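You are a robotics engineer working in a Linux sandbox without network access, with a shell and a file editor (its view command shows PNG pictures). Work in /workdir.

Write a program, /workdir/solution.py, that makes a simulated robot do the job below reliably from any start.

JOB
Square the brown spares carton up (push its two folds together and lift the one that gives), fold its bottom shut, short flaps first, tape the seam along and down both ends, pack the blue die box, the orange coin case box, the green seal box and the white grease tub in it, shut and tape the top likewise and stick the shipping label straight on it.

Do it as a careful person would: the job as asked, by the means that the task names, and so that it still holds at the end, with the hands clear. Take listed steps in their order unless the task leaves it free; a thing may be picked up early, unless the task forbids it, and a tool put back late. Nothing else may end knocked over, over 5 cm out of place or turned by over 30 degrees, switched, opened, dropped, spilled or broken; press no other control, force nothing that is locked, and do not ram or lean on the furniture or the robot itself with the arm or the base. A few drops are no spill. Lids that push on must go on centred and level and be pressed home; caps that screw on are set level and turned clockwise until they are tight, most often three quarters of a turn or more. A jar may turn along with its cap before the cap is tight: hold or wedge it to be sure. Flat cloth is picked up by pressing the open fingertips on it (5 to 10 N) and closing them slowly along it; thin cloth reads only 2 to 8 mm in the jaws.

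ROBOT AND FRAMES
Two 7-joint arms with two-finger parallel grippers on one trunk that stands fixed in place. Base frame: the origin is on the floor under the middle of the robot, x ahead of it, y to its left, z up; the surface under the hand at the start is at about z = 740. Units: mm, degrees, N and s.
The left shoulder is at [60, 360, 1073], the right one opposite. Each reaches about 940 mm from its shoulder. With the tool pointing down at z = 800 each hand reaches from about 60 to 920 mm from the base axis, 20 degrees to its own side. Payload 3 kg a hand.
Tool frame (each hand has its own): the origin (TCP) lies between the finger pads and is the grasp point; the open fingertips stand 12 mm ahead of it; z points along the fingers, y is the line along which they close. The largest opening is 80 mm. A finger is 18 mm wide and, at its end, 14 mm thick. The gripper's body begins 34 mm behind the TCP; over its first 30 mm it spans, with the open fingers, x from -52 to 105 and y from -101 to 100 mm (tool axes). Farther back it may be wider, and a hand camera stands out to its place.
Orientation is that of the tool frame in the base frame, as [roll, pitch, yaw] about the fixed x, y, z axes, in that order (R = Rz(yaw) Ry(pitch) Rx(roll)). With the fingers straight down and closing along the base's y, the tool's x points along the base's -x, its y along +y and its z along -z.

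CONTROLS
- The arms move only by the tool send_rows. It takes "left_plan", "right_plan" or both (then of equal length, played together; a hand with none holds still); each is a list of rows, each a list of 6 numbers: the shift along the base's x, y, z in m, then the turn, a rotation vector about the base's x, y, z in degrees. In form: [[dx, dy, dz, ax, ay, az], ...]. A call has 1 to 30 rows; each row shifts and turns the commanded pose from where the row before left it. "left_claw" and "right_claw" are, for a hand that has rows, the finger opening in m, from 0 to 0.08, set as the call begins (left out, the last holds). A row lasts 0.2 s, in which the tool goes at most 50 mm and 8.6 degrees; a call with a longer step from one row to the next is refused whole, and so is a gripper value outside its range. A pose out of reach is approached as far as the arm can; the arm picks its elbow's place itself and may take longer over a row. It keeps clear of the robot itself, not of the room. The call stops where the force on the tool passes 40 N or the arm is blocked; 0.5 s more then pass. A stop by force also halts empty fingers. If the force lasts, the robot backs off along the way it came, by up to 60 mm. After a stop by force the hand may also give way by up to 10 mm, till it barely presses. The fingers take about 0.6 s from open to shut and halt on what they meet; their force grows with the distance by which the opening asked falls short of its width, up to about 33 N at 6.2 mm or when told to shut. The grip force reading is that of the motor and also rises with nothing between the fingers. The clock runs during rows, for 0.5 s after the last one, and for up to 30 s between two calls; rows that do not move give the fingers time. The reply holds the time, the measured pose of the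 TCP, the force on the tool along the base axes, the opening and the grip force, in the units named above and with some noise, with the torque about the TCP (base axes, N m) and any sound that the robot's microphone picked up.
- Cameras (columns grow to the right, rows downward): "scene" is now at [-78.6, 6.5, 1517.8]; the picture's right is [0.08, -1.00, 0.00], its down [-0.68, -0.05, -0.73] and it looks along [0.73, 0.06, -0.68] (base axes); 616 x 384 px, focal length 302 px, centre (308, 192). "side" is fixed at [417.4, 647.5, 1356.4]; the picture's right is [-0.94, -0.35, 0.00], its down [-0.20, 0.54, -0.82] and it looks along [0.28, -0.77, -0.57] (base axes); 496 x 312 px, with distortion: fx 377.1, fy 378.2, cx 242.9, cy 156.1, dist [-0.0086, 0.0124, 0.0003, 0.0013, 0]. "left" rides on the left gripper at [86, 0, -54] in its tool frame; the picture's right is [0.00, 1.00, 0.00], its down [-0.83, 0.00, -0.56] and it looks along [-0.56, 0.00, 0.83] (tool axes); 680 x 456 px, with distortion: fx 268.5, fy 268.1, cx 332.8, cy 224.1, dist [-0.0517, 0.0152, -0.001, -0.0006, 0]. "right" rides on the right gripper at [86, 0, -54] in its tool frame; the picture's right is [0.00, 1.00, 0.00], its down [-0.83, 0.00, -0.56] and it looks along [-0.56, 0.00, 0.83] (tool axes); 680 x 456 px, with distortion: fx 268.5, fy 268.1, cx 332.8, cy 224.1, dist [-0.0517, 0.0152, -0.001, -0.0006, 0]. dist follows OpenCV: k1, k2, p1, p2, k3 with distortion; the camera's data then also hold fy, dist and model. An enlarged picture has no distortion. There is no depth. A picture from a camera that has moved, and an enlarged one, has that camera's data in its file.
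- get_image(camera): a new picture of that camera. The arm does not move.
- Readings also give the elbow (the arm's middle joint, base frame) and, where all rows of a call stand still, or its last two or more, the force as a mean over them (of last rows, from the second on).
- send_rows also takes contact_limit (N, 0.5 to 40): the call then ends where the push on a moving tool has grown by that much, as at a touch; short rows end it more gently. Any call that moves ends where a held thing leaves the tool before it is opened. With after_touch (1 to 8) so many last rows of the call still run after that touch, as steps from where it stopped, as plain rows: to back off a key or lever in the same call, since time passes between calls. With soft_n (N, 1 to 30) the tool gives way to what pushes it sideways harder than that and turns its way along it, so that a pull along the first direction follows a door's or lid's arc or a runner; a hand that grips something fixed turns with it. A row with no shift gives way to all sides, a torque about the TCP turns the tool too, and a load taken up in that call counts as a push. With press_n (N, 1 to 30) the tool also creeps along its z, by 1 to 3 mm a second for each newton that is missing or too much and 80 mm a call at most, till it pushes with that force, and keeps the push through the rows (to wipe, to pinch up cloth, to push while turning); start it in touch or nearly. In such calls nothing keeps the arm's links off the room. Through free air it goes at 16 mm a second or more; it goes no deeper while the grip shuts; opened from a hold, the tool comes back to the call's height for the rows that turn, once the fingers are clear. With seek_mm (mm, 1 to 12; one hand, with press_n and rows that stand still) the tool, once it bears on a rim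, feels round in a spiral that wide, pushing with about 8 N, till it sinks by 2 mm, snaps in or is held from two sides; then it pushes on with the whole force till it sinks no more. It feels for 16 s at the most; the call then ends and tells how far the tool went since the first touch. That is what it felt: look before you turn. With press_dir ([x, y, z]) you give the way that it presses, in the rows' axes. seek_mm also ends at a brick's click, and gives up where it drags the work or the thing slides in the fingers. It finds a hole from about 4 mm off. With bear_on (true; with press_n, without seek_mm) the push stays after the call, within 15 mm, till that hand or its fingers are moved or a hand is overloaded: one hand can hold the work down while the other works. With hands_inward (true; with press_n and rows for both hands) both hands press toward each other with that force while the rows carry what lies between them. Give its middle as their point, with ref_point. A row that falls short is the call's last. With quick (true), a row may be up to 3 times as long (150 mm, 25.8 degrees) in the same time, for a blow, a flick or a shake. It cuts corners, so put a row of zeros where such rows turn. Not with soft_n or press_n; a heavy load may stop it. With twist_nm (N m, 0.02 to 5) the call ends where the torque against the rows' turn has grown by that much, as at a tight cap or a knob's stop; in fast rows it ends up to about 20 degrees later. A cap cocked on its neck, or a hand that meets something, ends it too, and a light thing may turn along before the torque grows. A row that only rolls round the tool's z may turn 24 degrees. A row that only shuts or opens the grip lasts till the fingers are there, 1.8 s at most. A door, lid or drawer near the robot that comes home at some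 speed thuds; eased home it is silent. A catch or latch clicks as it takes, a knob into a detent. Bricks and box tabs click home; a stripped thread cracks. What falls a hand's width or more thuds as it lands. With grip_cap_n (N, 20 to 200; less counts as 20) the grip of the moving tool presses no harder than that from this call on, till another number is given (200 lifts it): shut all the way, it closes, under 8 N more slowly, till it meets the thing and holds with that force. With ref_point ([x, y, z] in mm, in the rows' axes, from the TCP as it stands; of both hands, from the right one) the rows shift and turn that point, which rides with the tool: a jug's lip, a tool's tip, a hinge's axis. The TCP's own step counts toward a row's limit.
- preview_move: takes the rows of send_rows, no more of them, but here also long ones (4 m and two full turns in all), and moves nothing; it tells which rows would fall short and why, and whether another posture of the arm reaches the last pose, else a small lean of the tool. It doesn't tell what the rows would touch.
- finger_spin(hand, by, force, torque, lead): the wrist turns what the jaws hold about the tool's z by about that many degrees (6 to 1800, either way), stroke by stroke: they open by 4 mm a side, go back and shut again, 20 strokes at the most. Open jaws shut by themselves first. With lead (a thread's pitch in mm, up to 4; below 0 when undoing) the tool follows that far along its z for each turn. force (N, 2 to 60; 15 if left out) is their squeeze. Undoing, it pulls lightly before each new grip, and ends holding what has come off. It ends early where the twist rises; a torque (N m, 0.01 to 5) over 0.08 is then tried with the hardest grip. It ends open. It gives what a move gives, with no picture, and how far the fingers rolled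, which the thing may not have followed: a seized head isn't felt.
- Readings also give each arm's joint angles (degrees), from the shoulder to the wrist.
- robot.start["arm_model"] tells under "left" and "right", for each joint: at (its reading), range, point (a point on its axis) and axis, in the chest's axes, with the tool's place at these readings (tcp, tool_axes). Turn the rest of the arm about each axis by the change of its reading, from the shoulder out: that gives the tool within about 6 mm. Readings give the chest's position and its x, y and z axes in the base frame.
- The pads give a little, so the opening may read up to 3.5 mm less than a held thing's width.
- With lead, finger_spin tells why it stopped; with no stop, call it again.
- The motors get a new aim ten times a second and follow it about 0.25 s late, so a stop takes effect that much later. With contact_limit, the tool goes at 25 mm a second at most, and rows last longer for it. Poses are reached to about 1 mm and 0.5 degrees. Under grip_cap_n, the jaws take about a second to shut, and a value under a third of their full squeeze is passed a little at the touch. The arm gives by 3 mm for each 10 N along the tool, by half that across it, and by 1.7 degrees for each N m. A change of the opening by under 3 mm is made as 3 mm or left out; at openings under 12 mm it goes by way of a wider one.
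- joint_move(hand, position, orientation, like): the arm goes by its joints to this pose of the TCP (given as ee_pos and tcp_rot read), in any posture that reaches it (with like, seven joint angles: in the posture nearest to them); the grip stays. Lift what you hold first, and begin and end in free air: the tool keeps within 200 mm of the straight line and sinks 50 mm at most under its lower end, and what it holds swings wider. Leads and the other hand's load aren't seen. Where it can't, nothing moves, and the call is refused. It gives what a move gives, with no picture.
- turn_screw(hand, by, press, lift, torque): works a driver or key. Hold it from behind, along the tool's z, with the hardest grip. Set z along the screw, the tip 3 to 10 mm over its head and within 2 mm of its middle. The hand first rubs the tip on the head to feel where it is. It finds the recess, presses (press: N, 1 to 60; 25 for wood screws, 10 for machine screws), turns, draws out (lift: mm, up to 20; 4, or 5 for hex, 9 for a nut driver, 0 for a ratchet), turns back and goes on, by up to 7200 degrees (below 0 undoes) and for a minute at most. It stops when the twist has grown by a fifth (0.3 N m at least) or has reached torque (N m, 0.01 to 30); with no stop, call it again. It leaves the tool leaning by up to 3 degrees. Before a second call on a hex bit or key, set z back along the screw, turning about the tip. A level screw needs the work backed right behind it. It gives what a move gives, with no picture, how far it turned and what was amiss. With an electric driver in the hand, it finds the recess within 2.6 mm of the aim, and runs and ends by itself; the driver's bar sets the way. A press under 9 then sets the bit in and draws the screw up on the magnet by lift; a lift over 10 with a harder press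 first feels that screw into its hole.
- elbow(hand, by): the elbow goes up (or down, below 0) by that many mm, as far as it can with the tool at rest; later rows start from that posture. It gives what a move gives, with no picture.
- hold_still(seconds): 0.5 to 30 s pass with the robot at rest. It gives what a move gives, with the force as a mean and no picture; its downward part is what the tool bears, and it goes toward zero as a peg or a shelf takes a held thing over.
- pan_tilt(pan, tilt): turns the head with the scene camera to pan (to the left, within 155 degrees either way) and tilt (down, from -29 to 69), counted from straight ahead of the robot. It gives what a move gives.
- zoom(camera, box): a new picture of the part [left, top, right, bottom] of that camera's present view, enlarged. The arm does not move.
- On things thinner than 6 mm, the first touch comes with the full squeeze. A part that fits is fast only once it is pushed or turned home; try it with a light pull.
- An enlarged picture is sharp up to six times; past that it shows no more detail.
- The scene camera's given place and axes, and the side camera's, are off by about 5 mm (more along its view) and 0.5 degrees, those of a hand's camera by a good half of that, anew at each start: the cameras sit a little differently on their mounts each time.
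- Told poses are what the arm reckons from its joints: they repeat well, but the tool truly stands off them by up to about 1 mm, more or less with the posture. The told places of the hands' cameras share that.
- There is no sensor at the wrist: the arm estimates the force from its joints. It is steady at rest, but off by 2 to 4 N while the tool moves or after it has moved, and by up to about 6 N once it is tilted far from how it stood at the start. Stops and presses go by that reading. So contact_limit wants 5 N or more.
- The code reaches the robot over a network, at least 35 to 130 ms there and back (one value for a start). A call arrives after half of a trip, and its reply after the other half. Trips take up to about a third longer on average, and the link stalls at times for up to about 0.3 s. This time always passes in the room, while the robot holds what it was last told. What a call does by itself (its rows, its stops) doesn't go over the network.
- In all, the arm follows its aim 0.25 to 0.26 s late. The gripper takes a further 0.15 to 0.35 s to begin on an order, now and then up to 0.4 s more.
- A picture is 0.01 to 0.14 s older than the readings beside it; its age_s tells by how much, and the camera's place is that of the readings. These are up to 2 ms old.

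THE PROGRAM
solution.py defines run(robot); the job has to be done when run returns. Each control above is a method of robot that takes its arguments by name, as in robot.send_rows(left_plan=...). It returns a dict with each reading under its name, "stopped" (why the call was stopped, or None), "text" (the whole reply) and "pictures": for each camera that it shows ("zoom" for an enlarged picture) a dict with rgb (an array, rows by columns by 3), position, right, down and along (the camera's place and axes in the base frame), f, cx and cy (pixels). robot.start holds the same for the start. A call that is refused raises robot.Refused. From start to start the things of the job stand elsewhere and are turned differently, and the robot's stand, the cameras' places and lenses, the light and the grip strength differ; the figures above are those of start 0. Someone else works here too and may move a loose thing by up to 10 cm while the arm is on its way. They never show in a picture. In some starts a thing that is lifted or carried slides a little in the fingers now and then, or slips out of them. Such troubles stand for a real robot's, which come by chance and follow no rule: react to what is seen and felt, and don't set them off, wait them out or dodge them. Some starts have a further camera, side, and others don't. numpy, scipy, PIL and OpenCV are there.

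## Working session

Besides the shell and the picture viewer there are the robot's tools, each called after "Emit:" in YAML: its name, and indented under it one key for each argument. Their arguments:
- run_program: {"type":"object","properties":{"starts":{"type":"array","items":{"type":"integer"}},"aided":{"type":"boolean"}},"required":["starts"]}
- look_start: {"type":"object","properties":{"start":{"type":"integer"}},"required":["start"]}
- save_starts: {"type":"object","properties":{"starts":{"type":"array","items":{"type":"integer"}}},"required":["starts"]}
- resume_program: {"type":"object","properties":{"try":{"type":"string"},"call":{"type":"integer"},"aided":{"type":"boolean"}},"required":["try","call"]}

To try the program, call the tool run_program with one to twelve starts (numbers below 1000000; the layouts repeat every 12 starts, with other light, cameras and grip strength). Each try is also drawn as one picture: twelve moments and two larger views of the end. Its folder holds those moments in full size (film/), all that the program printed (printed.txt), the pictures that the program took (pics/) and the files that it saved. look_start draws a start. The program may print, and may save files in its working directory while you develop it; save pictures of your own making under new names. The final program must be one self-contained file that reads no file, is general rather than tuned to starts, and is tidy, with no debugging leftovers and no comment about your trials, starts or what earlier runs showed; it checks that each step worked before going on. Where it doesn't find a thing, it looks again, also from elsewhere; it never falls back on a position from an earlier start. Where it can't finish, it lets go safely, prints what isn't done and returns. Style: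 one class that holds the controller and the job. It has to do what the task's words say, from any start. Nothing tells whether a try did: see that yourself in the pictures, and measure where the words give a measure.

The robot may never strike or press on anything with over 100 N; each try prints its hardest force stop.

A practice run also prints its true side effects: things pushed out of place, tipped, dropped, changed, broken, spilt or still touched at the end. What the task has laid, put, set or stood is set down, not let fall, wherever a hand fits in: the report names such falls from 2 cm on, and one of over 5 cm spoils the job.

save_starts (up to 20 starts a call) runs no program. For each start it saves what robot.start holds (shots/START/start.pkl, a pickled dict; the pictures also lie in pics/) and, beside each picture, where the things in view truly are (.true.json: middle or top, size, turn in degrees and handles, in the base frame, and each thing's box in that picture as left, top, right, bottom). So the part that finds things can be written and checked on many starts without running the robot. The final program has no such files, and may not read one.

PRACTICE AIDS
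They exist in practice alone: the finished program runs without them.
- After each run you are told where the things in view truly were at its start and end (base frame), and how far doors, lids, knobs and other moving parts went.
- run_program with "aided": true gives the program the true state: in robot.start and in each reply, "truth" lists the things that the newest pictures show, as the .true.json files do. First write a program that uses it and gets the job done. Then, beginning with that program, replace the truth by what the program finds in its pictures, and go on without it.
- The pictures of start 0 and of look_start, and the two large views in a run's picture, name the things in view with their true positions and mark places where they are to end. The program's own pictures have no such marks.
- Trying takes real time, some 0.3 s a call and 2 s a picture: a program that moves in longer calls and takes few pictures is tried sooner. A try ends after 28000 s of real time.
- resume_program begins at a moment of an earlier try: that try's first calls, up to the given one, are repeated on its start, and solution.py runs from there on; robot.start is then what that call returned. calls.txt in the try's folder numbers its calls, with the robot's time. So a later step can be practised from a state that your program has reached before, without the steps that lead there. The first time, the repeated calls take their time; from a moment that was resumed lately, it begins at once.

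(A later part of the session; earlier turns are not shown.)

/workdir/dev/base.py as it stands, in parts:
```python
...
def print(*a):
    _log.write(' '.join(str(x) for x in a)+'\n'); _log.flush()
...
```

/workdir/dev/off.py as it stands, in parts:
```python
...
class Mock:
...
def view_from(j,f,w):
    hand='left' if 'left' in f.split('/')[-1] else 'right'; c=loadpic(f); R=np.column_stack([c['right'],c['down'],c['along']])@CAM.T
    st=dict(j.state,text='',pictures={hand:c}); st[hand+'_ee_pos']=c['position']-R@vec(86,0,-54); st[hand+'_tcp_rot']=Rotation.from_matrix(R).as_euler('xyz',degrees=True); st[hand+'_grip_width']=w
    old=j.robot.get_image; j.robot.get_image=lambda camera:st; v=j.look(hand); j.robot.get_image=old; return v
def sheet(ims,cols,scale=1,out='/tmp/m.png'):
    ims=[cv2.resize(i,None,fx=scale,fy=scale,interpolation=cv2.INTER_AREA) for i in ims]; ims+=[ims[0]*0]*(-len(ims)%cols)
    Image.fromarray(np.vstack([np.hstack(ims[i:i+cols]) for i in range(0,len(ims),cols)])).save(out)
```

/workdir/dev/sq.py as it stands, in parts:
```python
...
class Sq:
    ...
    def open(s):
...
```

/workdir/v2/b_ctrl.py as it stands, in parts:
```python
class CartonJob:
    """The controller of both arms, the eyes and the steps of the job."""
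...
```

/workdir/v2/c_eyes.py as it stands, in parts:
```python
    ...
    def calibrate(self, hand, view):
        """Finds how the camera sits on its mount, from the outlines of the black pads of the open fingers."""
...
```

Emit:
run_program:
  starts: [105,106,107,108,109,110,111,112,113,114,115,116]

```text
start 105: the program ran to its end; ended at 830 s after 361 calls; force stops 0; side effects: none; picture: runs/095_start105/film.png
truly, at the start (base frame, mm): brown spares carton middle [759.0, -205.0, 742.0], turned -120.0 degrees; blue die box middle [634.0, 34.0, 760.0], turned -90.0 degrees; brown spares carton inside top [720.0, -182.0, 818.0], turned -120.0 degrees; orange coin case box middle [723.0, 165.0, 757.0], turned 104.0 degrees; green seal box middle [621.0, 201.0, 752.0], turned 89.0 degrees; white grease tub middle [714.0, 0.0, 759.0], turned -78.0 degrees; shipping label middle [844.0, 46.0, 815.0], turned -56.0 degrees; brown spares carton back bottom flap middle [606.0, -289.0, 751.0], turned to 0.0 degrees (shut 90.0, open 0.0); brown spares carton right bottom flap middle [592.0, -322.0, 744.0], turned to -0.0 degrees (shut 90.0, open 0.0); brown spares carton back wall middle [683.0, -334.0, 751.0], turned to 178.0 degrees (shut 90.0, open 0.0); brown spares carton right wall middle [665.0, -365.0, 744.0], turned to 2.0 degrees (shut 90.0, open 0.0); brown spares carton front bottom flap middle [682.0, -160.0, 742.0], turned to 0.0 degrees (shut 90.0, open 0.0); brown spares carton back top flap middle [760.0, -379.0, 751.0], turned to 0.0 degrees (shut 90.0, open 0.0); brown spares carton right top flap middle [739.0, -407.0, 744.0], turned to -0.0 degrees (shut 90.0, open 0.0); brown spares carton left bottom flap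 middle [703.0, -132.0, 748.0], turned to 0.0 degrees (shut 90.0, open 0.0); brown spares carton left wall middle [776.0, -175.0, 748.0], turned to 2.0 degrees (shut 90.0, open 0.0)
truly, at the end (base frame, mm): brown spares carton middle [620.0, -290.0, 792.0], turned 169.0 degrees; blue die box middle [624.0, -261.0, 765.0], turned -12.0 degrees; brown spares carton inside top [634.0, -215.0, 748.0], turned 169.0 degrees; orange coin case box middle [635.0, -195.0, 761.0], turned 79.0 degrees; green seal box middle [636.0, -191.0, 791.0], turned 80.0 degrees; white grease tub middle [625.0, -260.0, 804.0], turned 163.0 degrees; shipping label middle [635.0, -178.0, 845.0], turned -99.0 degrees; brown spares carton front top flap middle [627.0, -253.0, 843.0], turned to 90.2 degrees (shut 90.0, open 0.0); brown spares carton right top flap middle [559.0, -199.0, 839.0], turned to 89.9 degrees (shut 90.0, open 0.0); brown spares carton left top flap middle [703.0, -229.0, 839.0], turned to 90.7 degrees (shut 90.0, open 0.0); brown spares carton back top flap middle [635.0, -176.0, 843.0], turned to 90.2 degrees (shut 90.0, open 0.0); brown spares carton right wall middle [521.0, -193.0, 792.0], turned to 87.5 degrees (shut 90.0, open 0.0); brown spares carton front bottom flap middle [627.0, -252.0, 742.0], turned to 90.0 degrees (shut 90.0, open 0.0); red tape gun middle [802.0, -513.0, 769.0], turned 24.0 degrees; brown spares carton left wall middle [741.0, -235.0, 792.0], turned to 87.5 degrees (shut 90.0, open 0.0); brown spares carton right bottom flap middle [559.0, -199.0, 745.0], turned to 89.7 degrees (shut 90.0, open 0.0)
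truly, parts that move: brown spares carton back bottom flap turns from 90 (shut) to 0 (open) degrees: 0 at the start, 0 to 90.3 on the way, 90 at the end; brown spares carton right bottom flap turns from 90 (shut) to 0 (open) degrees: -0 at the start, -0 to 158.3 on the way, 89.7 at the end; brown spares carton back wall turns from 90 (shut) to 0 (open) degrees: 178 at the start, 46.6 to 178 on the way, 92.5 at the end; brown spares carton right wall turns from 90 (shut) to 0 (open) degrees: 2 at the start, 2 to 133.4 on the way, 87.5 at the end; brown spares carton front bottom flap turns from 90 (shut) to 0 (open) degrees: 0 at the start, 0 to 90.3 on the way, 90 at the end; brown spares carton back top flap turns from 90 (shut) to 0 (open) degrees: 0 at the start, -128.1 to 90.3 on the way, 90.2 at the end; brown spares carton right top flap turns from 90 (shut) to 0 (open) degrees: -0 at the start, -0 to 153.2 on the way, 89.9 at the end; brown spares carton left bottom flap turns from 90 (shut) to 0 (open) degrees: 0 at the start, 0 to 151.2 on the way, 89.7 at the end

start 106: the program ran to its end; ended at 917 s after 394 calls; force stops 0; side effects: none; picture: runs/095_start106/film.png
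truly, at the start (base frame, mm): brown spares carton middle [695.0, -227.0, 742.0], turned -97.0 degrees; blue die box middle [727.0, 30.0, 760.0], turned -90.0 degrees; brown spares carton inside top [650.0, -221.0, 818.0], turned -97.0 degrees; orange coin case box middle [689.0, 180.0, 757.0], turned -11.0 degrees; green seal box middle [884.0, 160.0, 752.0], turned -2.0 degrees; white grease tub middle [891.0, -87.0, 759.0], turned 101.0 degrees; shipping label middle [855.0, 35.0, 815.0], turned -98.0 degrees; brown spares carton front bottom flap middle [606.0, -216.0, 742.0], turned to 0.0 degrees (shut 90.0, open 0.0); brown spares carton left bottom flap middle [615.0, -181.0, 748.0], turned to 0.0 degrees (shut 90.0, open 0.0); brown spares carton back bottom flap middle [588.0, -365.0, 751.0], turned to 0.0 degrees (shut 90.0, open 0.0); brown spares carton left wall middle [699.0, -192.0, 748.0], turned to 2.0 degrees (shut 90.0, open 0.0); brown spares carton back wall middle [676.0, -376.0, 751.0], turned to 178.0 degrees (shut 90.0, open 0.0); brown spares carton left top flap middle [783.0, -202.0, 748.0], turned to 0.0 degrees (shut 90.0, open 0.0); brown spares carton front top flap middle [783.0, -238.0, 742.0], turned to 0.0 degrees (shut 90.0, open 0.0); label feeder middle [880.0, 31.0, 777.0], turned -98.0 degrees; brown spares carton back top flap middle [764.0, -386.0, 751.0], turned to 0.0 degrees (shut 90.0, open 0.0)
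truly, at the end (base frame, mm): brown spares carton middle [612.0, -288.0, 792.0], turned 167.0 degrees; blue die box middle [618.0, -259.0, 765.0], turned -14.0 degrees; brown spares carton inside top [630.0, -214.0, 748.0], turned 167.0 degrees; orange coin case box middle [629.0, -194.0, 761.0], turned 76.0 degrees; green seal box middle [633.0, -188.0, 791.0], turned 78.0 degrees; white grease tub middle [618.0, -263.0, 804.0], turned -92.0 degrees; shipping label middle [634.0, -180.0, 845.0], turned -103.0 degrees; brown spares carton front top flap middle [621.0, -251.0, 843.0], turned to 90.2 degrees (shut 90.0, open 0.0); brown spares carton right top flap middle [555.0, -194.0, 839.0], turned to 89.9 degrees (shut 90.0, open 0.0); brown spares carton left top flap middle [698.0, -231.0, 839.0], turned to 90.5 degrees (shut 90.0, open 0.0); brown spares carton back top flap middle [633.0, -175.0, 843.0], turned to 90.2 degrees (shut 90.0, open 0.0); red tape gun middle [755.0, -592.0, 769.0], turned 18.0 degrees; brown spares carton right wall middle [518.0, -187.0, 792.0], turned to 87.5 degrees (shut 90.0, open 0.0); brown spares carton front bottom flap middle [621.0, -251.0, 742.0], turned to 90.0 degrees (shut 90.0, open 0.0); brown spares carton left wall middle [736.0, -238.0, 792.0], turned to 87.5 degrees (shut 90.0, open 0.0)
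truly, parts that move: brown spares carton front bottom flap turns from 90 (shut) to 0 (open) degrees: 0 at the start, -0.2 to 90.3 on the way, 90 at the end; brown spares carton left bottom flap turns from 90 (shut) to 0 (open) degrees: 0 at the start, 0 to 150.9 on the way, 89.7 at the end; brown spares carton back bottom flap turns from 90 (shut) to 0 (open) degrees: 0 at the start, 0 to 90.3 on the way, 90 at the end; brown spares carton left wall turns from 90 (shut) to 0 (open) degrees: 2 at the start, 2 to 133.3 on the way, 87.5 at the end; brown spares carton back wall turns from 90 (shut) to 0 (open) degrees: 178 at the start, 46.7 to 178 on the way, 92.5 at the end; brown spares carton left top flap turns from 90 (shut) to 0 (open) degrees: 0 at the start, 0 to 154.8 on the way, 90.5 at the end; brown spares carton front top flap turns from 90 (shut) to 0 (open) degrees: 0 at the start, -130.2 to 90.3 on the way, 90.2 at the end; brown spares carton back top flap turns from 90 (shut) to 0 (open) degrees: 0 at the start, -130.8 to 90.3 on the way, 90.2 at the end

start 107: the program ran to its end; ended at 852 s after 360 calls; force stops 0; side effects: none; picture: runs/095_start107/film.png
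truly, at the start (base frame, mm): brown spares carton middle [719.0, -156.0, 742.0], turned -82.0 degrees; blue die box middle [618.0, 262.0, 760.0], turned -143.0 degrees; brown spares carton inside top [674.0, -162.0, 818.0], turned -82.0 degrees; orange coin case box middle [718.0, 218.0, 757.0], turned -74.0 degrees; green seal box middle [616.0, 46.0, 752.0], turned -59.0 degrees; white grease tub middle [720.0, 54.0, 759.0], turned 172.0 degrees; shipping label middle [867.0, 69.0, 815.0], turned -63.0 degrees; brown spares carton back bottom flap middle [651.0, -317.0, 751.0], turned to 0.0 degrees (shut 90.0, open 0.0); brown spares carton right bottom flap middle [660.0, -351.0, 744.0], turned to -0.0 degrees (shut 90.0, open 0.0); brown spares carton back wall middle [739.0, -305.0, 751.0], turned to 178.0 degrees (shut 90.0, open 0.0); brown spares carton front bottom flap middle [631.0, -168.0, 742.0], turned to 0.0 degrees (shut 90.0, open 0.0); brown spares carton left bottom flap middle [630.0, -133.0, 748.0], turned to 0.0 degrees (shut 90.0, open 0.0); brown spares carton back top flap middle [827.0, -293.0, 751.0], turned to 0.0 degrees (shut 90.0, open 0.0); brown spares carton left wall middle [714.0, -121.0, 748.0], turned to 2.0 degrees (shut 90.0, open 0.0); red tape gun middle [800.0, -504.0, 769.0], turned 34.0 degrees; brown spares carton front top flap middle [807.0, -144.0, 742.0], turned to 0.0 degrees (shut 90.0, open 0.0)
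truly, at the end (base frame, mm): brown spares carton middle [615.0, -289.0, 792.0], turned 168.0 degrees; blue die box middle [621.0, -258.0, 765.0], turned 167.0 degrees; brown spares carton inside top [631.0, -214.0, 748.0], turned 168.0 degrees; orange coin case box middle [633.0, -193.0, 761.0], turned -103.0 degrees; green seal box middle [635.0, -190.0, 791.0], turned -103.0 degrees; white grease tub middle [622.0, -257.0, 804.0], turned 175.0 degrees; shipping label middle [631.0, -180.0, 845.0], turned -101.0 degrees; brown spares carton front top flap middle [623.0, -252.0, 843.0], turned to 90.2 degrees (shut 90.0, open 0.0); brown spares carton right top flap middle [556.0, -196.0, 839.0], turned to 89.9 degrees (shut 90.0, open 0.0); brown spares carton left top flap middle [699.0, -230.0, 839.0], turned to 90.4 degrees (shut 90.0, open 0.0); brown spares carton back top flap middle [633.0, -175.0, 843.0], turned to 90.2 degrees (shut 90.0, open 0.0); brown spares carton right wall middle [518.0, -190.0, 792.0], turned to 87.5 degrees (shut 90.0, open 0.0); brown spares carton front bottom flap middle [623.0, -252.0, 742.0], turned to 90.0 degrees (shut 90.0, open 0.0); red tape gun middle [802.0, -503.0, 769.0], turned 35.0 degrees; brown spares carton left wall middle [737.0, -237.0, 792.0], turned to 87.5 degrees (shut 90.0, open 0.0); brown spares carton right bottom flap middle [556.0, -196.0, 745.0], turned to 89.7 degrees (shut 90.0, open 0.0)
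truly, parts that move: brown spares carton back bottom flap turns from 90 (shut) to 0 (open) degrees: 0 at the start, 0 to 90.4 on the way, 90 at the end; brown spares carton right bottom flap turns from 90 (shut) to 0 (open) degrees: -0 at the start, -0 to 156.3 on the way, 89.7 at the end; brown spares carton back wall turns from 90 (shut) to 0 (open) degrees: 178 at the start, 46.1 to 178 on the way, 92.5 at the end; brown spares carton front bottom flap turns from 90 (shut) to 0 (open) degrees: 0 at the start, 0 to 90.3 on the way, 90 at the end; brown spares carton left bottom flap turns from 90 (shut) to 0 (open) degrees: 0 at the start, 0 to 153.3 on the way, 89.7 at the end; brown spares carton back top flap turns from 90 (shut) to 0 (open) degrees: 0 at the start, -128.6 to 90.3 on the way, 90.2 at the end; brown spares carton left wall turns from 90 (shut) to 0 (open) degrees: 2 at the start, 2 to 133.9 on the way, 87.5 at the end; brown spares carton front top flap turns from 90 (shut) to 0 (open) degrees: 0 at the start, -132.9 to 90.3 on the way, 90.2 at the end

start 108: the program ran to its end; ended at 814 s after 351 calls; force stops 0; side effects: none; picture: runs/095_start108/film.png
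truly, at the start (base frame, mm): brown spares carton middle [731.0, -161.0, 742.0], turned -105.0 degrees; blue die box middle [618.0, 131.0, 760.0], turned -73.0 degrees; brown spares carton inside top [688.0, -149.0, 818.0], turned -105.0 degrees; orange coin case box middle [624.0, 32.0, 757.0], turned -41.0 degrees; green seal box middle [724.0, 100.0, 752.0], turned -23.0 degrees; white grease tub middle [645.0, 223.0, 759.0], turned 169.0 degrees; shipping label middle [839.0, 260.0, 815.0], turned -95.0 degrees; brown spares carton back bottom flap middle [607.0, -283.0, 751.0], turned to 0.0 degrees (shut 90.0, open 0.0); brown spares carton front bottom flap middle [645.0, -138.0, 742.0], turned to 0.0 degrees (shut 90.0, open 0.0); brown spares carton left bottom flap middle [658.0, -105.0, 748.0], turned to 0.0 degrees (shut 90.0, open 0.0); brown spares carton back wall middle [693.0, -306.0, 751.0], turned to 178.0 degrees (shut 90.0, open 0.0); brown spares carton left wall middle [740.0, -127.0, 748.0], turned to 2.0 degrees (shut 90.0, open 0.0); brown spares carton back top flap middle [779.0, -328.0, 751.0], turned to 0.0 degrees (shut 90.0, open 0.0); label feeder middle [865.0, 257.0, 777.0], turned -95.0 degrees; brown spares carton front top flap middle [817.0, -183.0, 742.0], turned to 0.0 degrees (shut 90.0, open 0.0); brown spares carton left top flap middle [822.0, -148.0, 748.0], turned to 0.0 degrees (shut 90.0, open 0.0)
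truly, at the end (base frame, mm): brown spares carton middle [630.0, -185.0, 792.0], turned 167.0 degrees; blue die box middle [637.0, -154.0, 765.0], turned -13.0 degrees; brown spares carton inside top [647.0, -110.0, 748.0], turned 167.0 degrees; orange coin case box middle [648.0, -88.0, 761.0], turned -103.0 degrees; green seal box middle [650.0, -84.0, 791.0], turned -103.0 degrees; white grease tub middle [637.0, -152.0, 804.0], turned 169.0 degrees; shipping label middle [649.0, -73.0, 845.0], turned -101.0 degrees; brown spares carton front top flap middle [639.0, -148.0, 843.0], turned to 90.2 degrees (shut 90.0, open 0.0); brown spares carton back top flap middle [650.0, -71.0, 843.0], turned to 90.2 degrees (shut 90.0, open 0.0); brown spares carton right top flap middle [573.0, -92.0, 839.0], turned to 90.1 degrees (shut 90.0, open 0.0); brown spares carton back wall middle [658.0, -34.0, 792.0], turned to 92.5 degrees (shut 90.0, open 0.0)
truly, parts that move: brown spares carton back bottom flap turns from 90 (shut) to 0 (open) degrees: 0 at the start, 0 to 90.3 on the way, 90 at the end; brown spares carton front bottom flap turns from 90 (shut) to 0 (open) degrees: 0 at the start, -0.1 to 90.3 on the way, 90 at the end; brown spares carton left bottom flap turns from 90 (shut) to 0 (open) degrees: 0 at the start, 0 to 150.1 on the way, 89.7 at the end; brown spares carton back wall turns from 90 (shut) to 0 (open) degrees: 178 at the start, 46.6 to 178 on the way, 92.5 at the end; brown spares carton left wall turns from 90 (shut) to 0 (open) degrees: 2 at the start, 2 to 133.4 on the way, 87.5 at the end; brown spares carton back top flap turns from 90 (shut) to 0 (open) degrees: 0 at the start, -130.2 to 90.3 on the way, 90.2 at the end; brown spares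 carton front top flap turns from 90 (shut) to 0 (open) degrees: 0 at the start, -129.1 to 90.3 on the way, 90.2 at the end; brown spares carton left top flap turns from 90 (shut) to 0 (open) degrees: 0 at the start, 0 to 154.5 on the way, 90.4 at the end

start 109: the program ran to its end; ended at 971 s after 402 calls; force stops 0; side effects: none; picture: runs/095_start109/film.png
truly, at the start (base frame, mm): brown spares carton middle [779.0, -288.0, 742.0], turned -108.0 degrees; blue die box middle [766.0, -56.0, 760.0], turned -111.0 degrees; brown spares carton inside top [737.0, -274.0, 818.0], turned -108.0 degrees; orange coin case box middle [800.0, 133.0, 757.0], turned 7.0 degrees; green seal box middle [689.0, 45.0, 752.0], turned 58.0 degrees; white grease tub middle [849.0, -109.0, 759.0], turned 0.0 degrees; shipping label middle [891.0, 54.0, 815.0], turned -94.0 degrees; brown spares carton back bottom flap middle [648.0, -402.0, 751.0], turned to 0.0 degrees (shut 90.0, open 0.0); brown spares carton right bottom flap middle [641.0, -437.0, 744.0], turned to -0.0 degrees (shut 90.0, open 0.0); brown spares carton back wall middle [732.0, -430.0, 751.0], turned to 178.0 degrees (shut 90.0, open 0.0); brown spares carton front bottom flap middle [695.0, -260.0, 742.0], turned to 0.0 degrees (shut 90.0, open 0.0); label feeder middle [917.0, 52.0, 777.0], turned -94.0 degrees; brown spares carton right wall middle [721.0, -464.0, 744.0], turned to 2.0 degrees (shut 90.0, open 0.0); brown spares carton left bottom flap middle [710.0, -228.0, 748.0], turned to 0.0 degrees (shut 90.0, open 0.0)
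truly, at the end (base frame, mm): brown spares carton middle [661.0, -288.0, 792.0], turned 168.0 degrees; blue die box middle [667.0, -258.0, 765.0], turned 167.0 degrees; brown spares carton inside top [678.0, -213.0, 748.0], turned 168.0 degrees; orange coin case box middle [679.0, -194.0, 761.0], turned 78.0 degrees; green seal box middle [679.0, -190.0, 791.0], turned 78.0 degrees; white grease tub middle [667.0, -260.0, 804.0], turned -74.0 degrees; shipping label middle [677.0, -177.0, 845.0], turned -102.0 degrees; brown spares carton front top flap middle [670.0, -251.0, 843.0], turned to 90.2 degrees (shut 90.0, open 0.0); brown spares carton right top flap middle [603.0, -195.0, 839.0], turned to 89.9 degrees (shut 90.0, open 0.0); brown spares carton right wall middle [565.0, -188.0, 792.0], turned to 87.5 degrees (shut 90.0, open 0.0); brown spares carton left top flap middle [746.0, -229.0, 839.0], turned to 90.6 degrees (shut 90.0, open 0.0); brown spares carton back top flap middle [680.0, -174.0, 843.0], turned to 90.2 degrees (shut 90.0, open 0.0); brown spares carton front bottom flap middle [670.0, -251.0, 742.0], turned to 90.0 degrees (shut 90.0, open 0.0)
truly, parts that move: brown spares carton back bottom flap turns from 90 (shut) to 0 (open) degrees: 0 at the start, -0.2 to 90.3 on the way, 90 at the end; brown spares carton right bottom flap turns from 90 (shut) to 0 (open) degrees: -0 at the start, -0 to 156.4 on the way, 89.7 at the end; brown spares carton back wall turns from 90 (shut) to 0 (open) degrees: 178 at the start, 46 to 178 on the way, 92.5 at the end; brown spares carton front bottom flap turns from 90 (shut) to 0 (open) degrees: 0 at the start, -0.1 to 90.3 on the way, 90 at the end; brown spares carton right wall turns from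 90 (shut) to 0 (open) degrees: 2 at the start, 2 to 134 on the way, 87.5 at the end; brown spares carton left bottom flap turns from 90 (shut) to 0 (open) degrees: 0 at the start, 0 to 152 on the way, 89.7 at the end; brown spares carton back top flap turns from 90 (shut) to 0 (open) degrees: 0 at the start, -128.6 to 90.3 on the way, 90.2 at the end; brown spares carton right top flap turns from 90 (shut) to 0 (open) degrees: -0 at the start, -0 to 152.8 on the way, 89.9 at the end

start 110: the program ran to its end; ended at 842 s after 361 calls; force stops 0; side effects: none; picture: runs/095_start110/film.png
truly, at the start (base frame, mm): brown spares carton middle [744.0, -262.0, 742.0], turned -77.0 degrees; blue die box middle [649.0, 120.0, 760.0], turned 111.0 degrees; brown spares carton inside top [701.0, -272.0, 818.0], turned -77.0 degrees; orange coin case box middle [741.0, 237.0, 757.0], turned 103.0 degrees; green seal box middle [744.0, -64.0, 752.0], turned -52.0 degrees; white grease tub middle [729.0, 45.0, 759.0], turned -98.0 degrees; shipping label middle [870.0, 94.0, 815.0], turned -67.0 degrees; brown spares carton left bottom flap middle [654.0, -247.0, 748.0], turned to 0.0 degrees (shut 90.0, open 0.0); brown spares carton front bottom flap middle [658.0, -282.0, 742.0], turned to 0.0 degrees (shut 90.0, open 0.0); brown spares carton left wall middle [737.0, -228.0, 748.0], turned to 2.0 degrees (shut 90.0, open 0.0); brown spares carton back bottom flap middle [691.0, -428.0, 751.0], turned to 0.0 degrees (shut 90.0, open 0.0); brown spares carton back wall middle [777.0, -408.0, 751.0], turned to 178.0 degrees (shut 90.0, open 0.0); brown spares carton left top flap middle [820.0, -209.0, 748.0], turned to 0.0 degrees (shut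 90.0, open 0.0); brown spares carton front top flap middle [831.0, -243.0, 742.0], turned to 0.0 degrees (shut 90.0, open 0.0); brown spares carton back top flap middle [864.0, -389.0, 751.0], turned to 0.0 degrees (shut 90.0, open 0.0); label feeder middle [894.0, 105.0, 777.0], turned -67.0 degrees
truly, at the end (base frame, mm): brown spares carton middle [616.0, -291.0, 792.0], turned 170.0 degrees; blue die box middle [621.0, -260.0, 765.0], turned 169.0 degrees; orange coin case box middle [631.0, -196.0, 761.0], turned 79.0 degrees; green seal box middle [632.0, -192.0, 791.0], turned 79.0 degrees; white grease tub middle [620.0, -260.0, 804.0], turned -94.0 degrees; shipping label middle [629.0, -181.0, 845.0], turned -100.0 degrees; brown spares carton front top flap middle [623.0, -253.0, 843.0], turned to 90.2 degrees (shut 90.0, open 0.0); brown spares carton right top flap middle [555.0, -200.0, 839.0], turned to 89.9 degrees (shut 90.0, open 0.0); brown spares carton left top flap middle [699.0, -230.0, 838.0], turned to 91.8 degrees (shut 90.0, open 0.0); brown spares carton back top flap middle [631.0, -176.0, 843.0], turned to 90.2 degrees (shut 90.0, open 0.0); brown spares carton right wall middle [517.0, -194.0, 792.0], turned to 87.5 degrees (shut 90.0, open 0.0); brown spares carton front bottom flap middle [623.0, -253.0, 742.0], turned to 90.0 degrees (shut 90.0, open 0.0); brown spares carton left wall middle [737.0, -235.0, 792.0], turned to 87.5 degrees (shut 90.0, open 0.0)
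truly, parts that move: brown spares carton left bottom flap turns from 90 (shut) to 0 (open) degrees: 0 at the start, 0 to 152 on the way, 89.7 at the end; brown spares carton front bottom flap turns from 90 (shut) to 0 (open) degrees: 0 at the start, 0 to 90.3 on the way, 90 at the end; brown spares carton left wall turns from 90 (shut) to 0 (open) degrees: 2 at the start, 2 to 133.1 on the way, 87.5 at the end; brown spares carton back bottom flap turns from 90 (shut) to 0 (open) degrees: 0 at the start, 0 to 90.3 on the way, 90 at the end; brown spares carton back wall turns from 90 (shut) to 0 (open) degrees: 178 at the start, 46.9 to 178 on the way, 92.5 at the end; brown spares carton left top flap turns from 90 (shut) to 0 (open) degrees: 0 at the start, 0 to 156.8 on the way, 91.8 at the end; brown spares carton front top flap turns from 90 (shut) to 0 (open) degrees: 0 at the start, -131.8 to 90.3 on the way, 90.2 at the end; brown spares carton back top flap turns from 90 (shut) to 0 (open) degrees: 0 at the start, -129.5 to 90.3 on the way, 90.2 at the end

start 111: the program ran to its end; ended at 850 s after 372 calls; force stops 0; side effects: none; picture: runs/095_start111/film.png
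truly, at the start (base frame, mm): brown spares carton middle [774.0, -256.0, 742.0], turned -112.0 degrees; blue die box middle [672.0, 71.0, 760.0], turned 82.0 degrees; brown spares carton inside top [732.0, -239.0, 818.0], turned -112.0 degrees; orange coin case box middle [763.0, 204.0, 757.0], turned -12.0 degrees; green seal box middle [591.0, 237.0, 752.0], turned 98.0 degrees; white grease tub middle [649.0, -78.0, 759.0], turned 80.0 degrees; shipping label middle [856.0, -19.0, 815.0], turned -70.0 degrees; brown spares carton back bottom flap middle [636.0, -362.0, 751.0], turned to 0.0 degrees (shut 90.0, open 0.0); brown spares carton front bottom flap middle [691.0, -223.0, 742.0], turned to 0.0 degrees (shut 90.0, open 0.0); brown spares carton back wall middle [719.0, -395.0, 751.0], turned to 178.0 degrees (shut 90.0, open 0.0); brown spares carton left bottom flap middle [708.0, -192.0, 748.0], turned to 0.0 degrees (shut 90.0, open 0.0); brown spares carton left wall middle [787.0, -223.0, 748.0], turned to 2.0 degrees (shut 90.0, open 0.0); brown spares carton back top flap middle [801.0, -428.0, 751.0], turned to 0.0 degrees (shut 90.0, open 0.0); brown spares carton front top flap middle [856.0, -288.0, 742.0], turned to 0.0 degrees (shut 90.0, open 0.0); brown spares carton left top flap middle [866.0, -254.0, 748.0], turned to 0.0 degrees (shut 90.0, open 0.0); label feeder middle [880.0, -10.0, 777.0], turned -70.0 degrees
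truly, at the end (base frame, mm): brown spares carton middle [613.0, -290.0, 792.0], turned 168.0 degrees; blue die box middle [618.0, -260.0, 765.0], turned -12.0 degrees; brown spares carton inside top [628.0, -214.0, 748.0], turned 168.0 degrees; orange coin case box middle [629.0, -193.0, 761.0], turned 78.0 degrees; white grease tub middle [619.0, -259.0, 804.0], turned -23.0 degrees; shipping label middle [630.0, -180.0, 845.0], turned -101.0 degrees; brown spares carton front top flap middle [620.0, -252.0, 843.0], turned to 90.2 degrees (shut 90.0, open 0.0); brown spares carton right top flap middle [553.0, -197.0, 839.0], turned to 90.2 degrees (shut 90.0, open 0.0); brown spares carton left top flap middle [697.0, -230.0, 839.0], turned to 90.4 degrees (shut 90.0, open 0.0); brown spares carton back top flap middle [630.0, -175.0, 843.0], turned to 90.2 degrees (shut 90.0, open 0.0); brown spares carton right wall middle [515.0, -191.0, 792.0], turned to 87.5 degrees (shut 90.0, open 0.0); brown spares carton front bottom flap middle [620.0, -252.0, 742.0], turned to 90.0 degrees (shut 90.0, open 0.0); brown spares carton left wall middle [735.0, -236.0, 792.0], turned to 87.5 degrees (shut 90.0, open 0.0)
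truly, parts that move: brown spares carton back bottom flap turns from 90 (shut) to 0 (open) degrees: 0 at the start, -0.2 to 90.3 on the way, 90 at the end; brown spares carton front bottom flap turns from 90 (shut) to 0 (open) degrees: 0 at the start, 0 to 90.3 on the way, 90 at the end; brown spares carton back wall turns from 90 (shut) to 0 (open) degrees: 178 at the start, 46.3 to 178 on the way, 92.5 at the end; brown spares carton left bottom flap turns from 90 (shut) to 0 (open) degrees: 0 at the start, 0 to 149.1 on the way, 89.7 at the end; brown spares carton left wall turns from 90 (shut) to 0 (open) degrees: 2 at the start, 2 to 133.7 on the way, 87.5 at the end; brown spares carton back top flap turns from 90 (shut) to 0 (open) degrees: 0 at the start, -127.5 to 90.3 on the way, 90.2 at the end; brown spares carton front top flap turns from 90 (shut) to 0 (open) degrees: 0 at the start, -130.6 to 90.3 on the way, 90.2 at the end; brown spares carton left top flap turns from 90 (shut) to 0 (open) degrees: 0 at the start, 0 to 154.5 on the way, 90.4 at the end

start 112: the program ran to its end; ended at 1036 s after 443 calls; force stops 0; side effects: none; picture: runs/095_start112/film.png
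truly, at the start (base frame, mm): brown spares carton middle [740.0, -195.0, 742.0], turned -90.0 degrees; blue die box middle [602.0, -34.0, 760.0], turned -86.0 degrees; brown spares carton inside top [695.0, -195.0, 818.0], turned -90.0 degrees; orange coin case box middle [739.0, 206.0, 757.0], turned -27.0 degrees; green seal box middle [602.0, 131.0, 752.0], turned 76.0 degrees; white grease tub middle [848.0, -49.0, 759.0], turned -10.0 degrees; shipping label middle [845.0, 90.0, 815.0], turned -90.0 degrees; brown spares carton back bottom flap middle [651.0, -345.0, 751.0], turned to 0.0 degrees (shut 90.0, open 0.0); brown spares carton right bottom flap middle [655.0, -380.0, 744.0], turned to -0.0 degrees (shut 90.0, open 0.0); brown spares carton front bottom flap middle [651.0, -195.0, 742.0], turned to 0.0 degrees (shut 90.0, open 0.0); brown spares carton left bottom flap middle [655.0, -160.0, 748.0], turned to 0.0 degrees (shut 90.0, open 0.0); brown spares carton back wall middle [740.0, -345.0, 751.0], turned to 178.0 degrees (shut 90.0, open 0.0); brown spares carton left wall middle [740.0, -160.0, 748.0], turned to 2.0 degrees (shut 90.0, open 0.0); brown spares carton back top flap middle [829.0, -345.0, 751.0], turned to 0.0 degrees (shut 90.0, open 0.0); label feeder middle [871.0, 90.0, 777.0], turned -90.0 degrees; brown spares carton front top flap middle [829.0, -195.0, 742.0], turned to 0.0 degrees (shut 90.0, open 0.0)
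truly, at the end (base frame, mm): brown spares carton middle [616.0, -289.0, 792.0], turned 168.0 degrees; brown spares carton inside top [631.0, -214.0, 748.0], turned 168.0 degrees; orange coin case box middle [633.0, -190.0, 761.0], turned -101.0 degrees; white grease tub middle [624.0, -256.0, 804.0], turned -22.0 degrees; shipping label middle [632.0, -180.0, 845.0], turned -101.0 degrees; brown spares carton front top flap middle [624.0, -252.0, 843.0], turned to 90.2 degrees (shut 90.0, open 0.0); brown spares carton right top flap middle [556.0, -197.0, 839.0], turned to 89.9 degrees (shut 90.0, open 0.0); brown spares carton left top flap middle [700.0, -230.0, 838.0], turned to 91.8 degrees (shut 90.0, open 0.0); brown spares carton back top flap middle [633.0, -175.0, 843.0], turned to 90.2 degrees (shut 90.0, open 0.0); brown spares carton right wall middle [519.0, -191.0, 792.0], turned to 87.5 degrees (shut 90.0, open 0.0); red tape gun middle [755.0, -605.0, 769.0], turned 11.0 degrees; brown spares carton front bottom flap middle [624.0, -252.0, 742.0], turned to 90.0 degrees (shut 90.0, open 0.0); brown spares carton left wall middle [738.0, -236.0, 792.0], turned to 87.5 degrees (shut 90.0, open 0.0)
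truly, parts that move: brown spares carton back bottom flap turns from 90 (shut) to 0 (open) degrees: 0 at the start, 0 to 90.3 on the way, 90 at the end; brown spares carton right bottom flap turns from 90 (shut) to 0 (open) degrees: -0 at the start, -0 to 158.5 on the way, 89.7 at the end; brown spares carton front bottom flap turns from 90 (shut) to 0 (open) degrees: 0 at the start, -0.2 to 90.3 on the way, 90 at the end; brown spares carton left bottom flap turns from 90 (shut) to 0 (open) degrees: 0 at the start, 0 to 152.6 on the way, 89.7 at the end; brown spares carton back wall turns from 90 (shut) to 0 (open) degrees: 178 at the start, 46.1 to 178 on the way, 92.5 at the end; brown spares carton left wall turns from 90 (shut) to 0 (open) degrees: 2 at the start, 2 to 133.9 on the way, 87.5 at the end; brown spares carton back top flap turns from 90 (shut) to 0 (open) degrees: 0 at the start, -129 to 90.3 on the way, 90.2 at the end; brown spares carton front top flap turns from 90 (shut) to 0 (open) degrees: 0 at the start, -131.4 to 90.3 on the way, 90.2 at the end

start 113: the program ran to its end; ended at 878 s after 381 calls; force stops 0; side effects: none; picture: runs/095_start113/film.png
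truly, at the start (base frame, mm): brown spares carton middle [687.0, -273.0, 742.0], turned -91.0 degrees; blue die box middle [637.0, -22.0, 760.0], turned 30.0 degrees; brown spares carton inside top [643.0, -273.0, 818.0], turned -91.0 degrees; orange coin case box middle [785.0, 179.0, 757.0], turned -136.0 degrees; green seal box middle [742.0, 63.0, 752.0], turned 88.0 degrees; white grease tub middle [761.0, -83.0, 759.0], turned -122.0 degrees; shipping label middle [873.0, -28.0, 815.0], turned -108.0 degrees; brown spares carton back bottom flap middle [597.0, -422.0, 751.0], turned to 0.0 degrees (shut 90.0, open 0.0); brown spares carton front bottom flap middle [599.0, -272.0, 742.0], turned to 0.0 degrees (shut 90.0, open 0.0); brown spares carton back wall middle [686.0, -423.0, 751.0], turned to 178.0 degrees (shut 90.0, open 0.0); brown spares carton left bottom flap middle [603.0, -237.0, 748.0], turned to 0.0 degrees (shut 90.0, open 0.0); brown spares carton left wall middle [688.0, -238.0, 748.0], turned to 2.0 degrees (shut 90.0, open 0.0); brown spares carton back top flap middle [775.0, -424.0, 751.0], turned to 0.0 degrees (shut 90.0, open 0.0); brown spares carton front top flap middle [776.0, -274.0, 742.0], turned to 0.0 degrees (shut 90.0, open 0.0); brown spares carton left top flap middle [773.0, -239.0, 748.0], turned to 0.0 degrees (shut 90.0, open 0.0); red tape gun middle [736.0, -606.0, 769.0], turned 11.0 degrees
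truly, at the end (base frame, mm): brown spares carton middle [620.0, -291.0, 792.0], turned 169.0 degrees; blue die box middle [625.0, -261.0, 765.0], turned -12.0 degrees; brown spares carton inside top [635.0, -216.0, 748.0], turned 169.0 degrees; orange coin case box middle [634.0, -194.0, 761.0], turned -100.0 degrees; green seal box middle [636.0, -187.0, 791.0], turned 80.0 degrees; white grease tub middle [626.0, -258.0, 804.0], turned 47.0 degrees; shipping label middle [634.0, -183.0, 845.0], turned -101.0 degrees; brown spares carton front top flap middle [627.0, -254.0, 843.0], turned to 90.2 degrees (shut 90.0, open 0.0); brown spares carton right top flap middle [559.0, -200.0, 839.0], turned to 89.9 degrees (shut 90.0, open 0.0); brown spares carton left top flap middle [704.0, -231.0, 838.0], turned to 91.2 degrees (shut 90.0, open 0.0); red tape gun middle [738.0, -606.0, 769.0], turned 12.0 degrees; brown spares carton back top flap middle [636.0, -177.0, 843.0], turned to 90.2 degrees (shut 90.0, open 0.0); brown spares carton right wall middle [522.0, -194.0, 792.0], turned to 87.5 degrees (shut 90.0, open 0.0); brown spares carton front bottom flap middle [627.0, -254.0, 742.0], turned to 90.0 degrees (shut 90.0, open 0.0); brown spares carton left wall middle [741.0, -236.0, 792.0], turned to 87.5 degrees (shut 90.0, open 0.0)
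truly, parts that move: brown spares carton back bottom flap turns from 90 (shut) to 0 (open) degrees: 0 at the start, 0 to 90.3 on the way, 90 at the end; brown spares carton front bottom flap turns from 90 (shut) to 0 (open) degrees: 0 at the start, 0 to 90.3 on the way, 90 at the end; brown spares carton back wall turns from 90 (shut) to 0 (open) degrees: 178 at the start, 46.4 to 178 on the way, 92.5 at the end; brown spares carton left bottom flap turns from 90 (shut) to 0 (open) degrees: 0 at the start, 0 to 152.5 on the way, 89.7 at the end; brown spares carton left wall turns from 90 (shut) to 0 (open) degrees: 2 at the start, 2 to 133.6 on the way, 87.5 at the end; brown spares carton back top flap turns from 90 (shut) to 0 (open) degrees: 0 at the start, -129 to 90.3 on the way, 90.2 at the end; brown spares carton front top flap turns from 90 (shut) to 0 (open) degrees: 0 at the start, -130.9 to 90.4 on the way, 90.2 at the end; brown spares carton left top flap turns from 90 (shut) to 0 (open) degrees: 0 at the start, 0 to 155.8 on the way, 91.2 at the end

start 114: the program ran to its end; ended at 1099 s after 521 calls; force stops 1, the hardest at 40 N; side effects: none; picture: runs/095_start114/film.png
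truly, at the start (base frame, mm): brown spares carton middle [740.0, -195.0, 742.0], turned -90.0 degrees; blue die box middle [631.0, 43.0, 760.0], turned 98.0 degrees; brown spares carton inside top [695.0, -195.0, 818.0], turned -90.0 degrees; orange coin case box middle [756.0, 55.0, 757.0], turned -59.0 degrees; green seal box middle [618.0, 190.0, 752.0], turned 16.0 degrees; white grease tub middle [783.0, -30.0, 759.0], turned 105.0 degrees; shipping label middle [845.0, 90.0, 815.0], turned -90.0 degrees; brown spares carton back bottom flap middle [651.0, -345.0, 751.0], turned to 0.0 degrees (shut 90.0, open 0.0); brown spares carton right bottom flap middle [655.0, -380.0, 744.0], turned to -0.0 degrees (shut 90.0, open 0.0); brown spares carton front bottom flap middle [651.0, -195.0, 742.0], turned to 0.0 degrees (shut 90.0, open 0.0); brown spares carton left bottom flap middle [655.0, -160.0, 748.0], turned to 0.0 degrees (shut 90.0, open 0.0); brown spares carton back wall middle [740.0, -345.0, 751.0], turned to 178.0 degrees (shut 90.0, open 0.0); brown spares carton left wall middle [740.0, -160.0, 748.0], turned to 2.0 degrees (shut 90.0, open 0.0); brown spares carton back top flap middle [829.0, -345.0, 751.0], turned to 0.0 degrees (shut 90.0, open 0.0); brown spares carton front top flap middle [829.0, -195.0, 742.0], turned to 0.0 degrees (shut 90.0, open 0.0); brown spares carton left top flap middle [825.0, -160.0, 748.0], turned to 0.0 degrees (shut 90.0, open 0.0)
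truly, at the end (base frame, mm): brown spares carton middle [632.0, -188.0, 792.0], turned 168.0 degrees; blue die box middle [638.0, -157.0, 763.0], turned 168.0 degrees; brown spares carton inside top [649.0, -113.0, 748.0], turned 168.0 degrees; orange coin case box middle [649.0, -93.0, 761.0], turned -103.0 degrees; green seal box middle [652.0, -87.0, 801.0], turned 77.0 degrees; white grease tub middle [637.0, -154.0, 802.0], turned -87.0 degrees; shipping label middle [845.0, 90.0, 815.0], turned -90.0 degrees; brown spares carton front top flap middle [637.0, -165.0, 873.0], turned to 38.4 degrees (shut 90.0, open 0.0); brown spares carton back top flap middle [654.0, -60.0, 873.0], turned to 39.1 degrees (shut 90.0, open 0.0); brown spares carton right top flap middle [574.0, -95.0, 840.0], turned to 88.7 degrees (shut 90.0, open 0.0); brown spares carton back wall middle [659.0, -36.0, 793.0], turned to 92.5 degrees (shut 90.0, open 0.0)
truly, parts that move: brown spares carton back bottom flap turns from 90 (shut) to 0 (open) degrees: 0 at the start, 0 to 90.3 on the way, 89.9 at the end; brown spares carton right bottom flap turns from 90 (shut) to 0 (open) degrees: -0 at the start, -0 to 156.1 on the way, 89.7 at the end; brown spares carton front bottom flap turns from 90 (shut) to 0 (open) degrees: 0 at the start, 0 to 90.3 on the way, 89.9 at the end; brown spares carton left bottom flap turns from 90 (shut) to 0 (open) degrees: 0 at the start, 0 to 152.5 on the way, 89.7 at the end; brown spares carton back wall turns from 90 (shut) to 0 (open) degrees: 178 at the start, 46.4 to 178 on the way, 92.5 at the end; brown spares carton left wall turns from 90 (shut) to 0 (open) degrees: 2 at the start, 2 to 133.6 on the way, 87.4 at the end; brown spares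 carton back top flap turns from 90 (shut) to 0 (open) degrees: 0 at the start, -128.1 to 90.3 on the way, 39.1 at the end; brown spares carton front top flap turns from 90 (shut) to 0 (open) degrees: 0 at the start, -130.1 to 90.3 on the way, 38.4 at the end
The seal box has slipped out of the hand.
The seal box has slipped out of the hand.
The tape gun has slipped out of the hand.
The tape gun has slipped out of the hand.
Stopped because cannot take the tape gun. Not done: tape the top; stick the label on

start 115: the program ran to its end; ended at 1043 s after 470 calls; force stops 0; side effects: none; picture: runs/095_start115/film.png
truly, at the start (base frame, mm): brown spares carton middle [697.0, -229.0, 742.0], turned -100.0 degrees; blue die box middle [628.0, -48.0, 760.0], turned -16.0 degrees; brown spares carton inside top [654.0, -221.0, 818.0], turned -100.0 degrees; orange coin case box middle [638.0, 75.0, 757.0], turned -170.0 degrees; green seal box middle [721.0, 201.0, 752.0], turned 88.0 degrees; white grease tub middle [757.0, 55.0, 759.0], turned 48.0 degrees; shipping label middle [855.0, 32.0, 815.0], turned -87.0 degrees; brown spares carton back bottom flap middle [583.0, -361.0, 751.0], turned to 0.0 degrees (shut 90.0, open 0.0); brown spares carton front bottom flap middle [610.0, -214.0, 742.0], turned to 0.0 degrees (shut 90.0, open 0.0); brown spares carton left bottom flap middle [620.0, -180.0, 748.0], turned to 0.0 degrees (shut 90.0, open 0.0); brown spares carton right bottom flap middle [581.0, -396.0, 744.0], turned to -0.0 degrees (shut 90.0, open 0.0); brown spares carton back wall middle [671.0, -377.0, 751.0], turned to 178.0 degrees (shut 90.0, open 0.0); brown spares carton left wall middle [704.0, -195.0, 748.0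], turned to 2.0 degrees (shut 90.0, open 0.0); brown spares carton right wall middle [665.0, -412.0, 744.0], turned to 2.0 degrees (shut 90.0, open 0.0); brown spares carton back top flap middle [758.0, -393.0, 751.0], turned to 0.0 degrees (shut 90.0, open 0.0); brown spares carton left top flap middle [787.0, -210.0, 748.0], turned to 0.0 degrees (shut 90.0, open 0.0)
truly, at the end (base frame, mm): brown spares carton middle [631.0, -294.0, 792.0], turned 170.0 degrees; blue die box middle [635.0, -264.0, 765.0], turned -9.0 degrees; brown spares carton inside top [644.0, -218.0, 748.0], turned 170.0 degrees; orange coin case box middle [645.0, -198.0, 761.0], turned -100.0 degrees; green seal box middle [646.0, -193.0, 791.0], turned 81.0 degrees; white grease tub middle [637.0, -263.0, 804.0], turned 128.0 degrees; shipping label middle [645.0, -182.0, 845.0], turned -98.0 degrees; brown spares carton front top flap middle [637.0, -256.0, 843.0], turned to 90.2 degrees (shut 90.0, open 0.0); brown spares carton right top flap middle [568.0, -204.0, 839.0], turned to 89.9 degrees (shut 90.0, open 0.0); brown spares carton left top flap middle [713.0, -231.0, 838.0], turned to 92.1 degrees (shut 90.0, open 0.0); brown spares carton right wall middle [530.0, -199.0, 792.0], turned to 87.5 degrees (shut 90.0, open 0.0); brown spares carton back top flap middle [644.0, -179.0, 843.0], turned to 90.2 degrees (shut 90.0, open 0.0); brown spares carton front bottom flap middle [637.0, -256.0, 742.0], turned to 90.0 degrees (shut 90.0, open 0.0); red tape gun middle [778.0, -592.0, 769.0], turned 17.0 degrees; brown spares carton right bottom flap middle [568.0, -204.0, 745.0], turned to 89.7 degrees (shut 90.0, open 0.0); brown spares carton left wall middle [751.0, -236.0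, 792.0], turned to 87.5 degrees (shut 90.0, open 0.0)
truly, parts that move: brown spares carton back bottom flap turns from 90 (shut) to 0 (open) degrees: 0 at the start, 0 to 90.3 on the way, 90 at the end; brown spares carton front bottom flap turns from 90 (shut) to 0 (open) degrees: 0 at the start, 0 to 90.3 on the way, 90 at the end; brown spares carton left bottom flap turns from 90 (shut) to 0 (open) degrees: 0 at the start, 0 to 148.6 on the way, 89.7 at the end; brown spares carton right bottom flap turns from 90 (shut) to 0 (open) degrees: -0 at the start, -0 to 158.8 on the way, 89.7 at the end; brown spares carton back wall turns from 90 (shut) to 0 (open) degrees: 178 at the start, 45.9 to 178 on the way, 92.5 at the end; brown spares carton left wall turns from 90 (shut) to 0 (open) degrees: 2 at the start, 2 to 134.1 on the way, 87.5 at the end; brown spares carton right wall turns from 90 (shut) to 0 (open) degrees: 2 at the start, 2 to 134.1 on the way, 87.5 at the end; brown spares carton back top flap turns from 90 (shut) to 0 (open) degrees: 0 at the start, -130.2 to 90.3 on the way, 90.2 at the end
The tape gun has slipped out of the hand.
The die box has slipped out of the hand.

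start 116: the program ran to its end; ended at 10 s after 9 calls; force stops 0; side effects: none; picture: runs/095_start116/film.png
truly, at the start (base frame, mm): brown spares carton middle [696.0, -210.0, 742.0], turned -94.0 degrees; blue die box middle [684.0, -40.0, 760.0], turned -161.0 degrees; brown spares carton inside top [651.0, -207.0, 818.0], turned -94.0 degrees; orange coin case box middle [695.0, 220.0, 757.0], turned 128.0 degrees; green seal box middle [714.0, 88.0, 752.0], turned 151.0 degrees; white grease tub middle [877.0, -55.0, 759.0], turned -67.0 degrees; shipping label middle [838.0, 151.0, 815.0], turned -87.0 degrees; brown spares carton back bottom flap middle [597.0, -354.0, 751.0], turned to 0.0 degrees (shut 90.0, open 0.0); brown spares carton back wall middle [685.0, -360.0, 751.0], turned to 178.0 degrees (shut 90.0, open 0.0); brown spares carton right bottom flap middle [598.0, -389.0, 744.0], turned to -0.0 degrees (shut 90.0, open 0.0); brown spares carton right wall middle [683.0, -395.0, 744.0], turned to 2.0 degrees (shut 90.0, open 0.0); brown spares carton front bottom flap middle [607.0, -204.0, 742.0], turned to 0.0 degrees (shut 90.0, open 0.0); brown spares carton left bottom flap middle [614.0, -169.0, 748.0], turned to 0.0 degrees (shut 90.0, open 0.0); brown spares carton left wall middle [698.0, -175.0, 748.0], turned to 2.0 degrees (shut 90.0, open 0.0); brown spares carton back top flap middle [774.0, -366.0, 751.0], turned to 0.0 degrees (shut 90.0, open 0.0); brown spares carton right top flap middle [768.0, -401.0, 744.0], turned to -0.0 degrees (shut 90.0, open 0.0)
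truly, at the end (base frame, mm): brown spares carton middle [696.0, -210.0, 742.0], turned -94.0 degrees; blue die box middle [684.0, -40.0, 760.0], turned -161.0 degrees; brown spares carton inside top [651.0, -207.0, 818.0], turned -94.0 degrees; orange coin case box middle [695.0, 220.0, 757.0], turned 128.0 degrees; green seal box middle [714.0, 88.0, 752.0], turned 151.0 degrees; white grease tub middle [877.0, -55.0, 759.0], turned -67.0 degrees; shipping label middle [838.0, 151.0, 815.0], turned -87.0 degrees; brown spares carton right bottom flap middle [598.0, -389.0, 744.0], turned to -0.0 degrees (shut 90.0, open 0.0); brown spares carton back bottom flap middle [597.0, -354.0, 751.0], turned to 0.0 degrees (shut 90.0, open 0.0); brown spares carton right wall middle [683.0, -395.0, 744.0], turned to 2.0 degrees (shut 90.0, open 0.0); brown spares carton back wall middle [685.0, -360.0, 751.0], turned to 178.0 degrees (shut 90.0, open 0.0); red tape gun middle [758.0, -564.0, 769.0], turned -3.0 degrees; brown spares carton right top flap middle [768.0, -401.0, 744.0], turned to -0.0 degrees (shut 90.0, open 0.0); brown spares carton back top flap middle [774.0, -366.0, 751.0], turned to 0.0 degrees (shut 90.0, open 0.0)
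truly, parts that move: brown spares carton back bottom flap turns from 90 (shut) to 0 (open) degrees: 0 at the start, 0 to 0 on the way, 0 at the end; brown spares carton back wall turns from 90 (shut) to 0 (open) degrees: 178 at the start, 178 to 178 on the way, 178 at the end; brown spares carton right bottom flap turns from 90 (shut) to 0 (open) degrees: -0 at the start, -0 to -0 on the way, -0 at the end; brown spares carton right wall turns from 90 (shut) to 0 (open) degrees: 2 at the start, 2 to 2 on the way, 2 at the end; brown spares carton front bottom flap turns from 90 (shut) to 0 (open) degrees: 0 at the start, 0 to 0 on the way, 0 at the end; brown spares carton left bottom flap turns from 90 (shut) to 0 (open) degrees: 0 at the start, 0 to 0 on the way, 0 at the end; brown spares carton left wall turns from 90 (shut) to 0 (open) degrees: 2 at the start, 2 to 2 on the way, 2 at the end; brown spares carton back top flap turns from 90 (shut) to 0 (open) degrees: 0 at the start, 0 to 0 on the way, 0 at the end
Stopped because cannot find the pads of the fingers. Not done: look round; move the goods aside; square the carton up; stand the carton up; fold the bottom shut; tape the bottom; turn the carton upright; pack the goods; fold the top shut; tape the top; stick the label on
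```

```bash
cd /workdir; ls runs/095_start116/pics | grep png | tr '\n' ' '; cat > /tmp/ca.py <<'E'
exec(open('/workdir/dev/off.py').read())
j=CartonJob(Mock(0)); d='/workdir/runs/095_start116'
fs=[f for f in sorted(glob.glob(d+'/pics/*.png')) if ('left' in f or 'right' in f)]
ims=[]
for f in fs:
    h='left' if 'left' in f else 'right'; j.mount[h]=np.zeros(3)
    v=view_from(j,f,80); old=j.opening; j.opening=lambda h:80; print(f[-14:],j.calibrate(h,v),v.rgb.mean(),j.table_tone[h]); del j.opening
    ims.append(v.rgb.astype(np.uint8))
sheet(ims[-4:],2,0.8)
E
rm /tmp/m.png; python3 /tmp/ca.py
```

```text
000_left.png 000_right.png 000_scene.png 000_side.png 002_left.png 004_left.png 007_left.png 009_left.png s/000_left.png [  0.4   1.8 -13.2] 77.71992 [ 0.  -0.2  4.4]
/000_right.png [ 1.4  1.3 -1.4] 85.15356 [-0.  -0.1  4.4]
s/002_left.png [  0.4   1.6 -13.2] 87.71905 [ 0.  -0.1  4.4]
s/004_left.png [  0.4   1.8 -13.2] 88.296165 [ 0.  -0.1  4.4]
s/007_left.png [  0.4   1.8 -13.2] 88.77171 [ 0.  -0.1  4.4]
s/009_left.png [  0.4   1.8 -13.2] 89.49295 [ 0.  -0.1  4.4]
```

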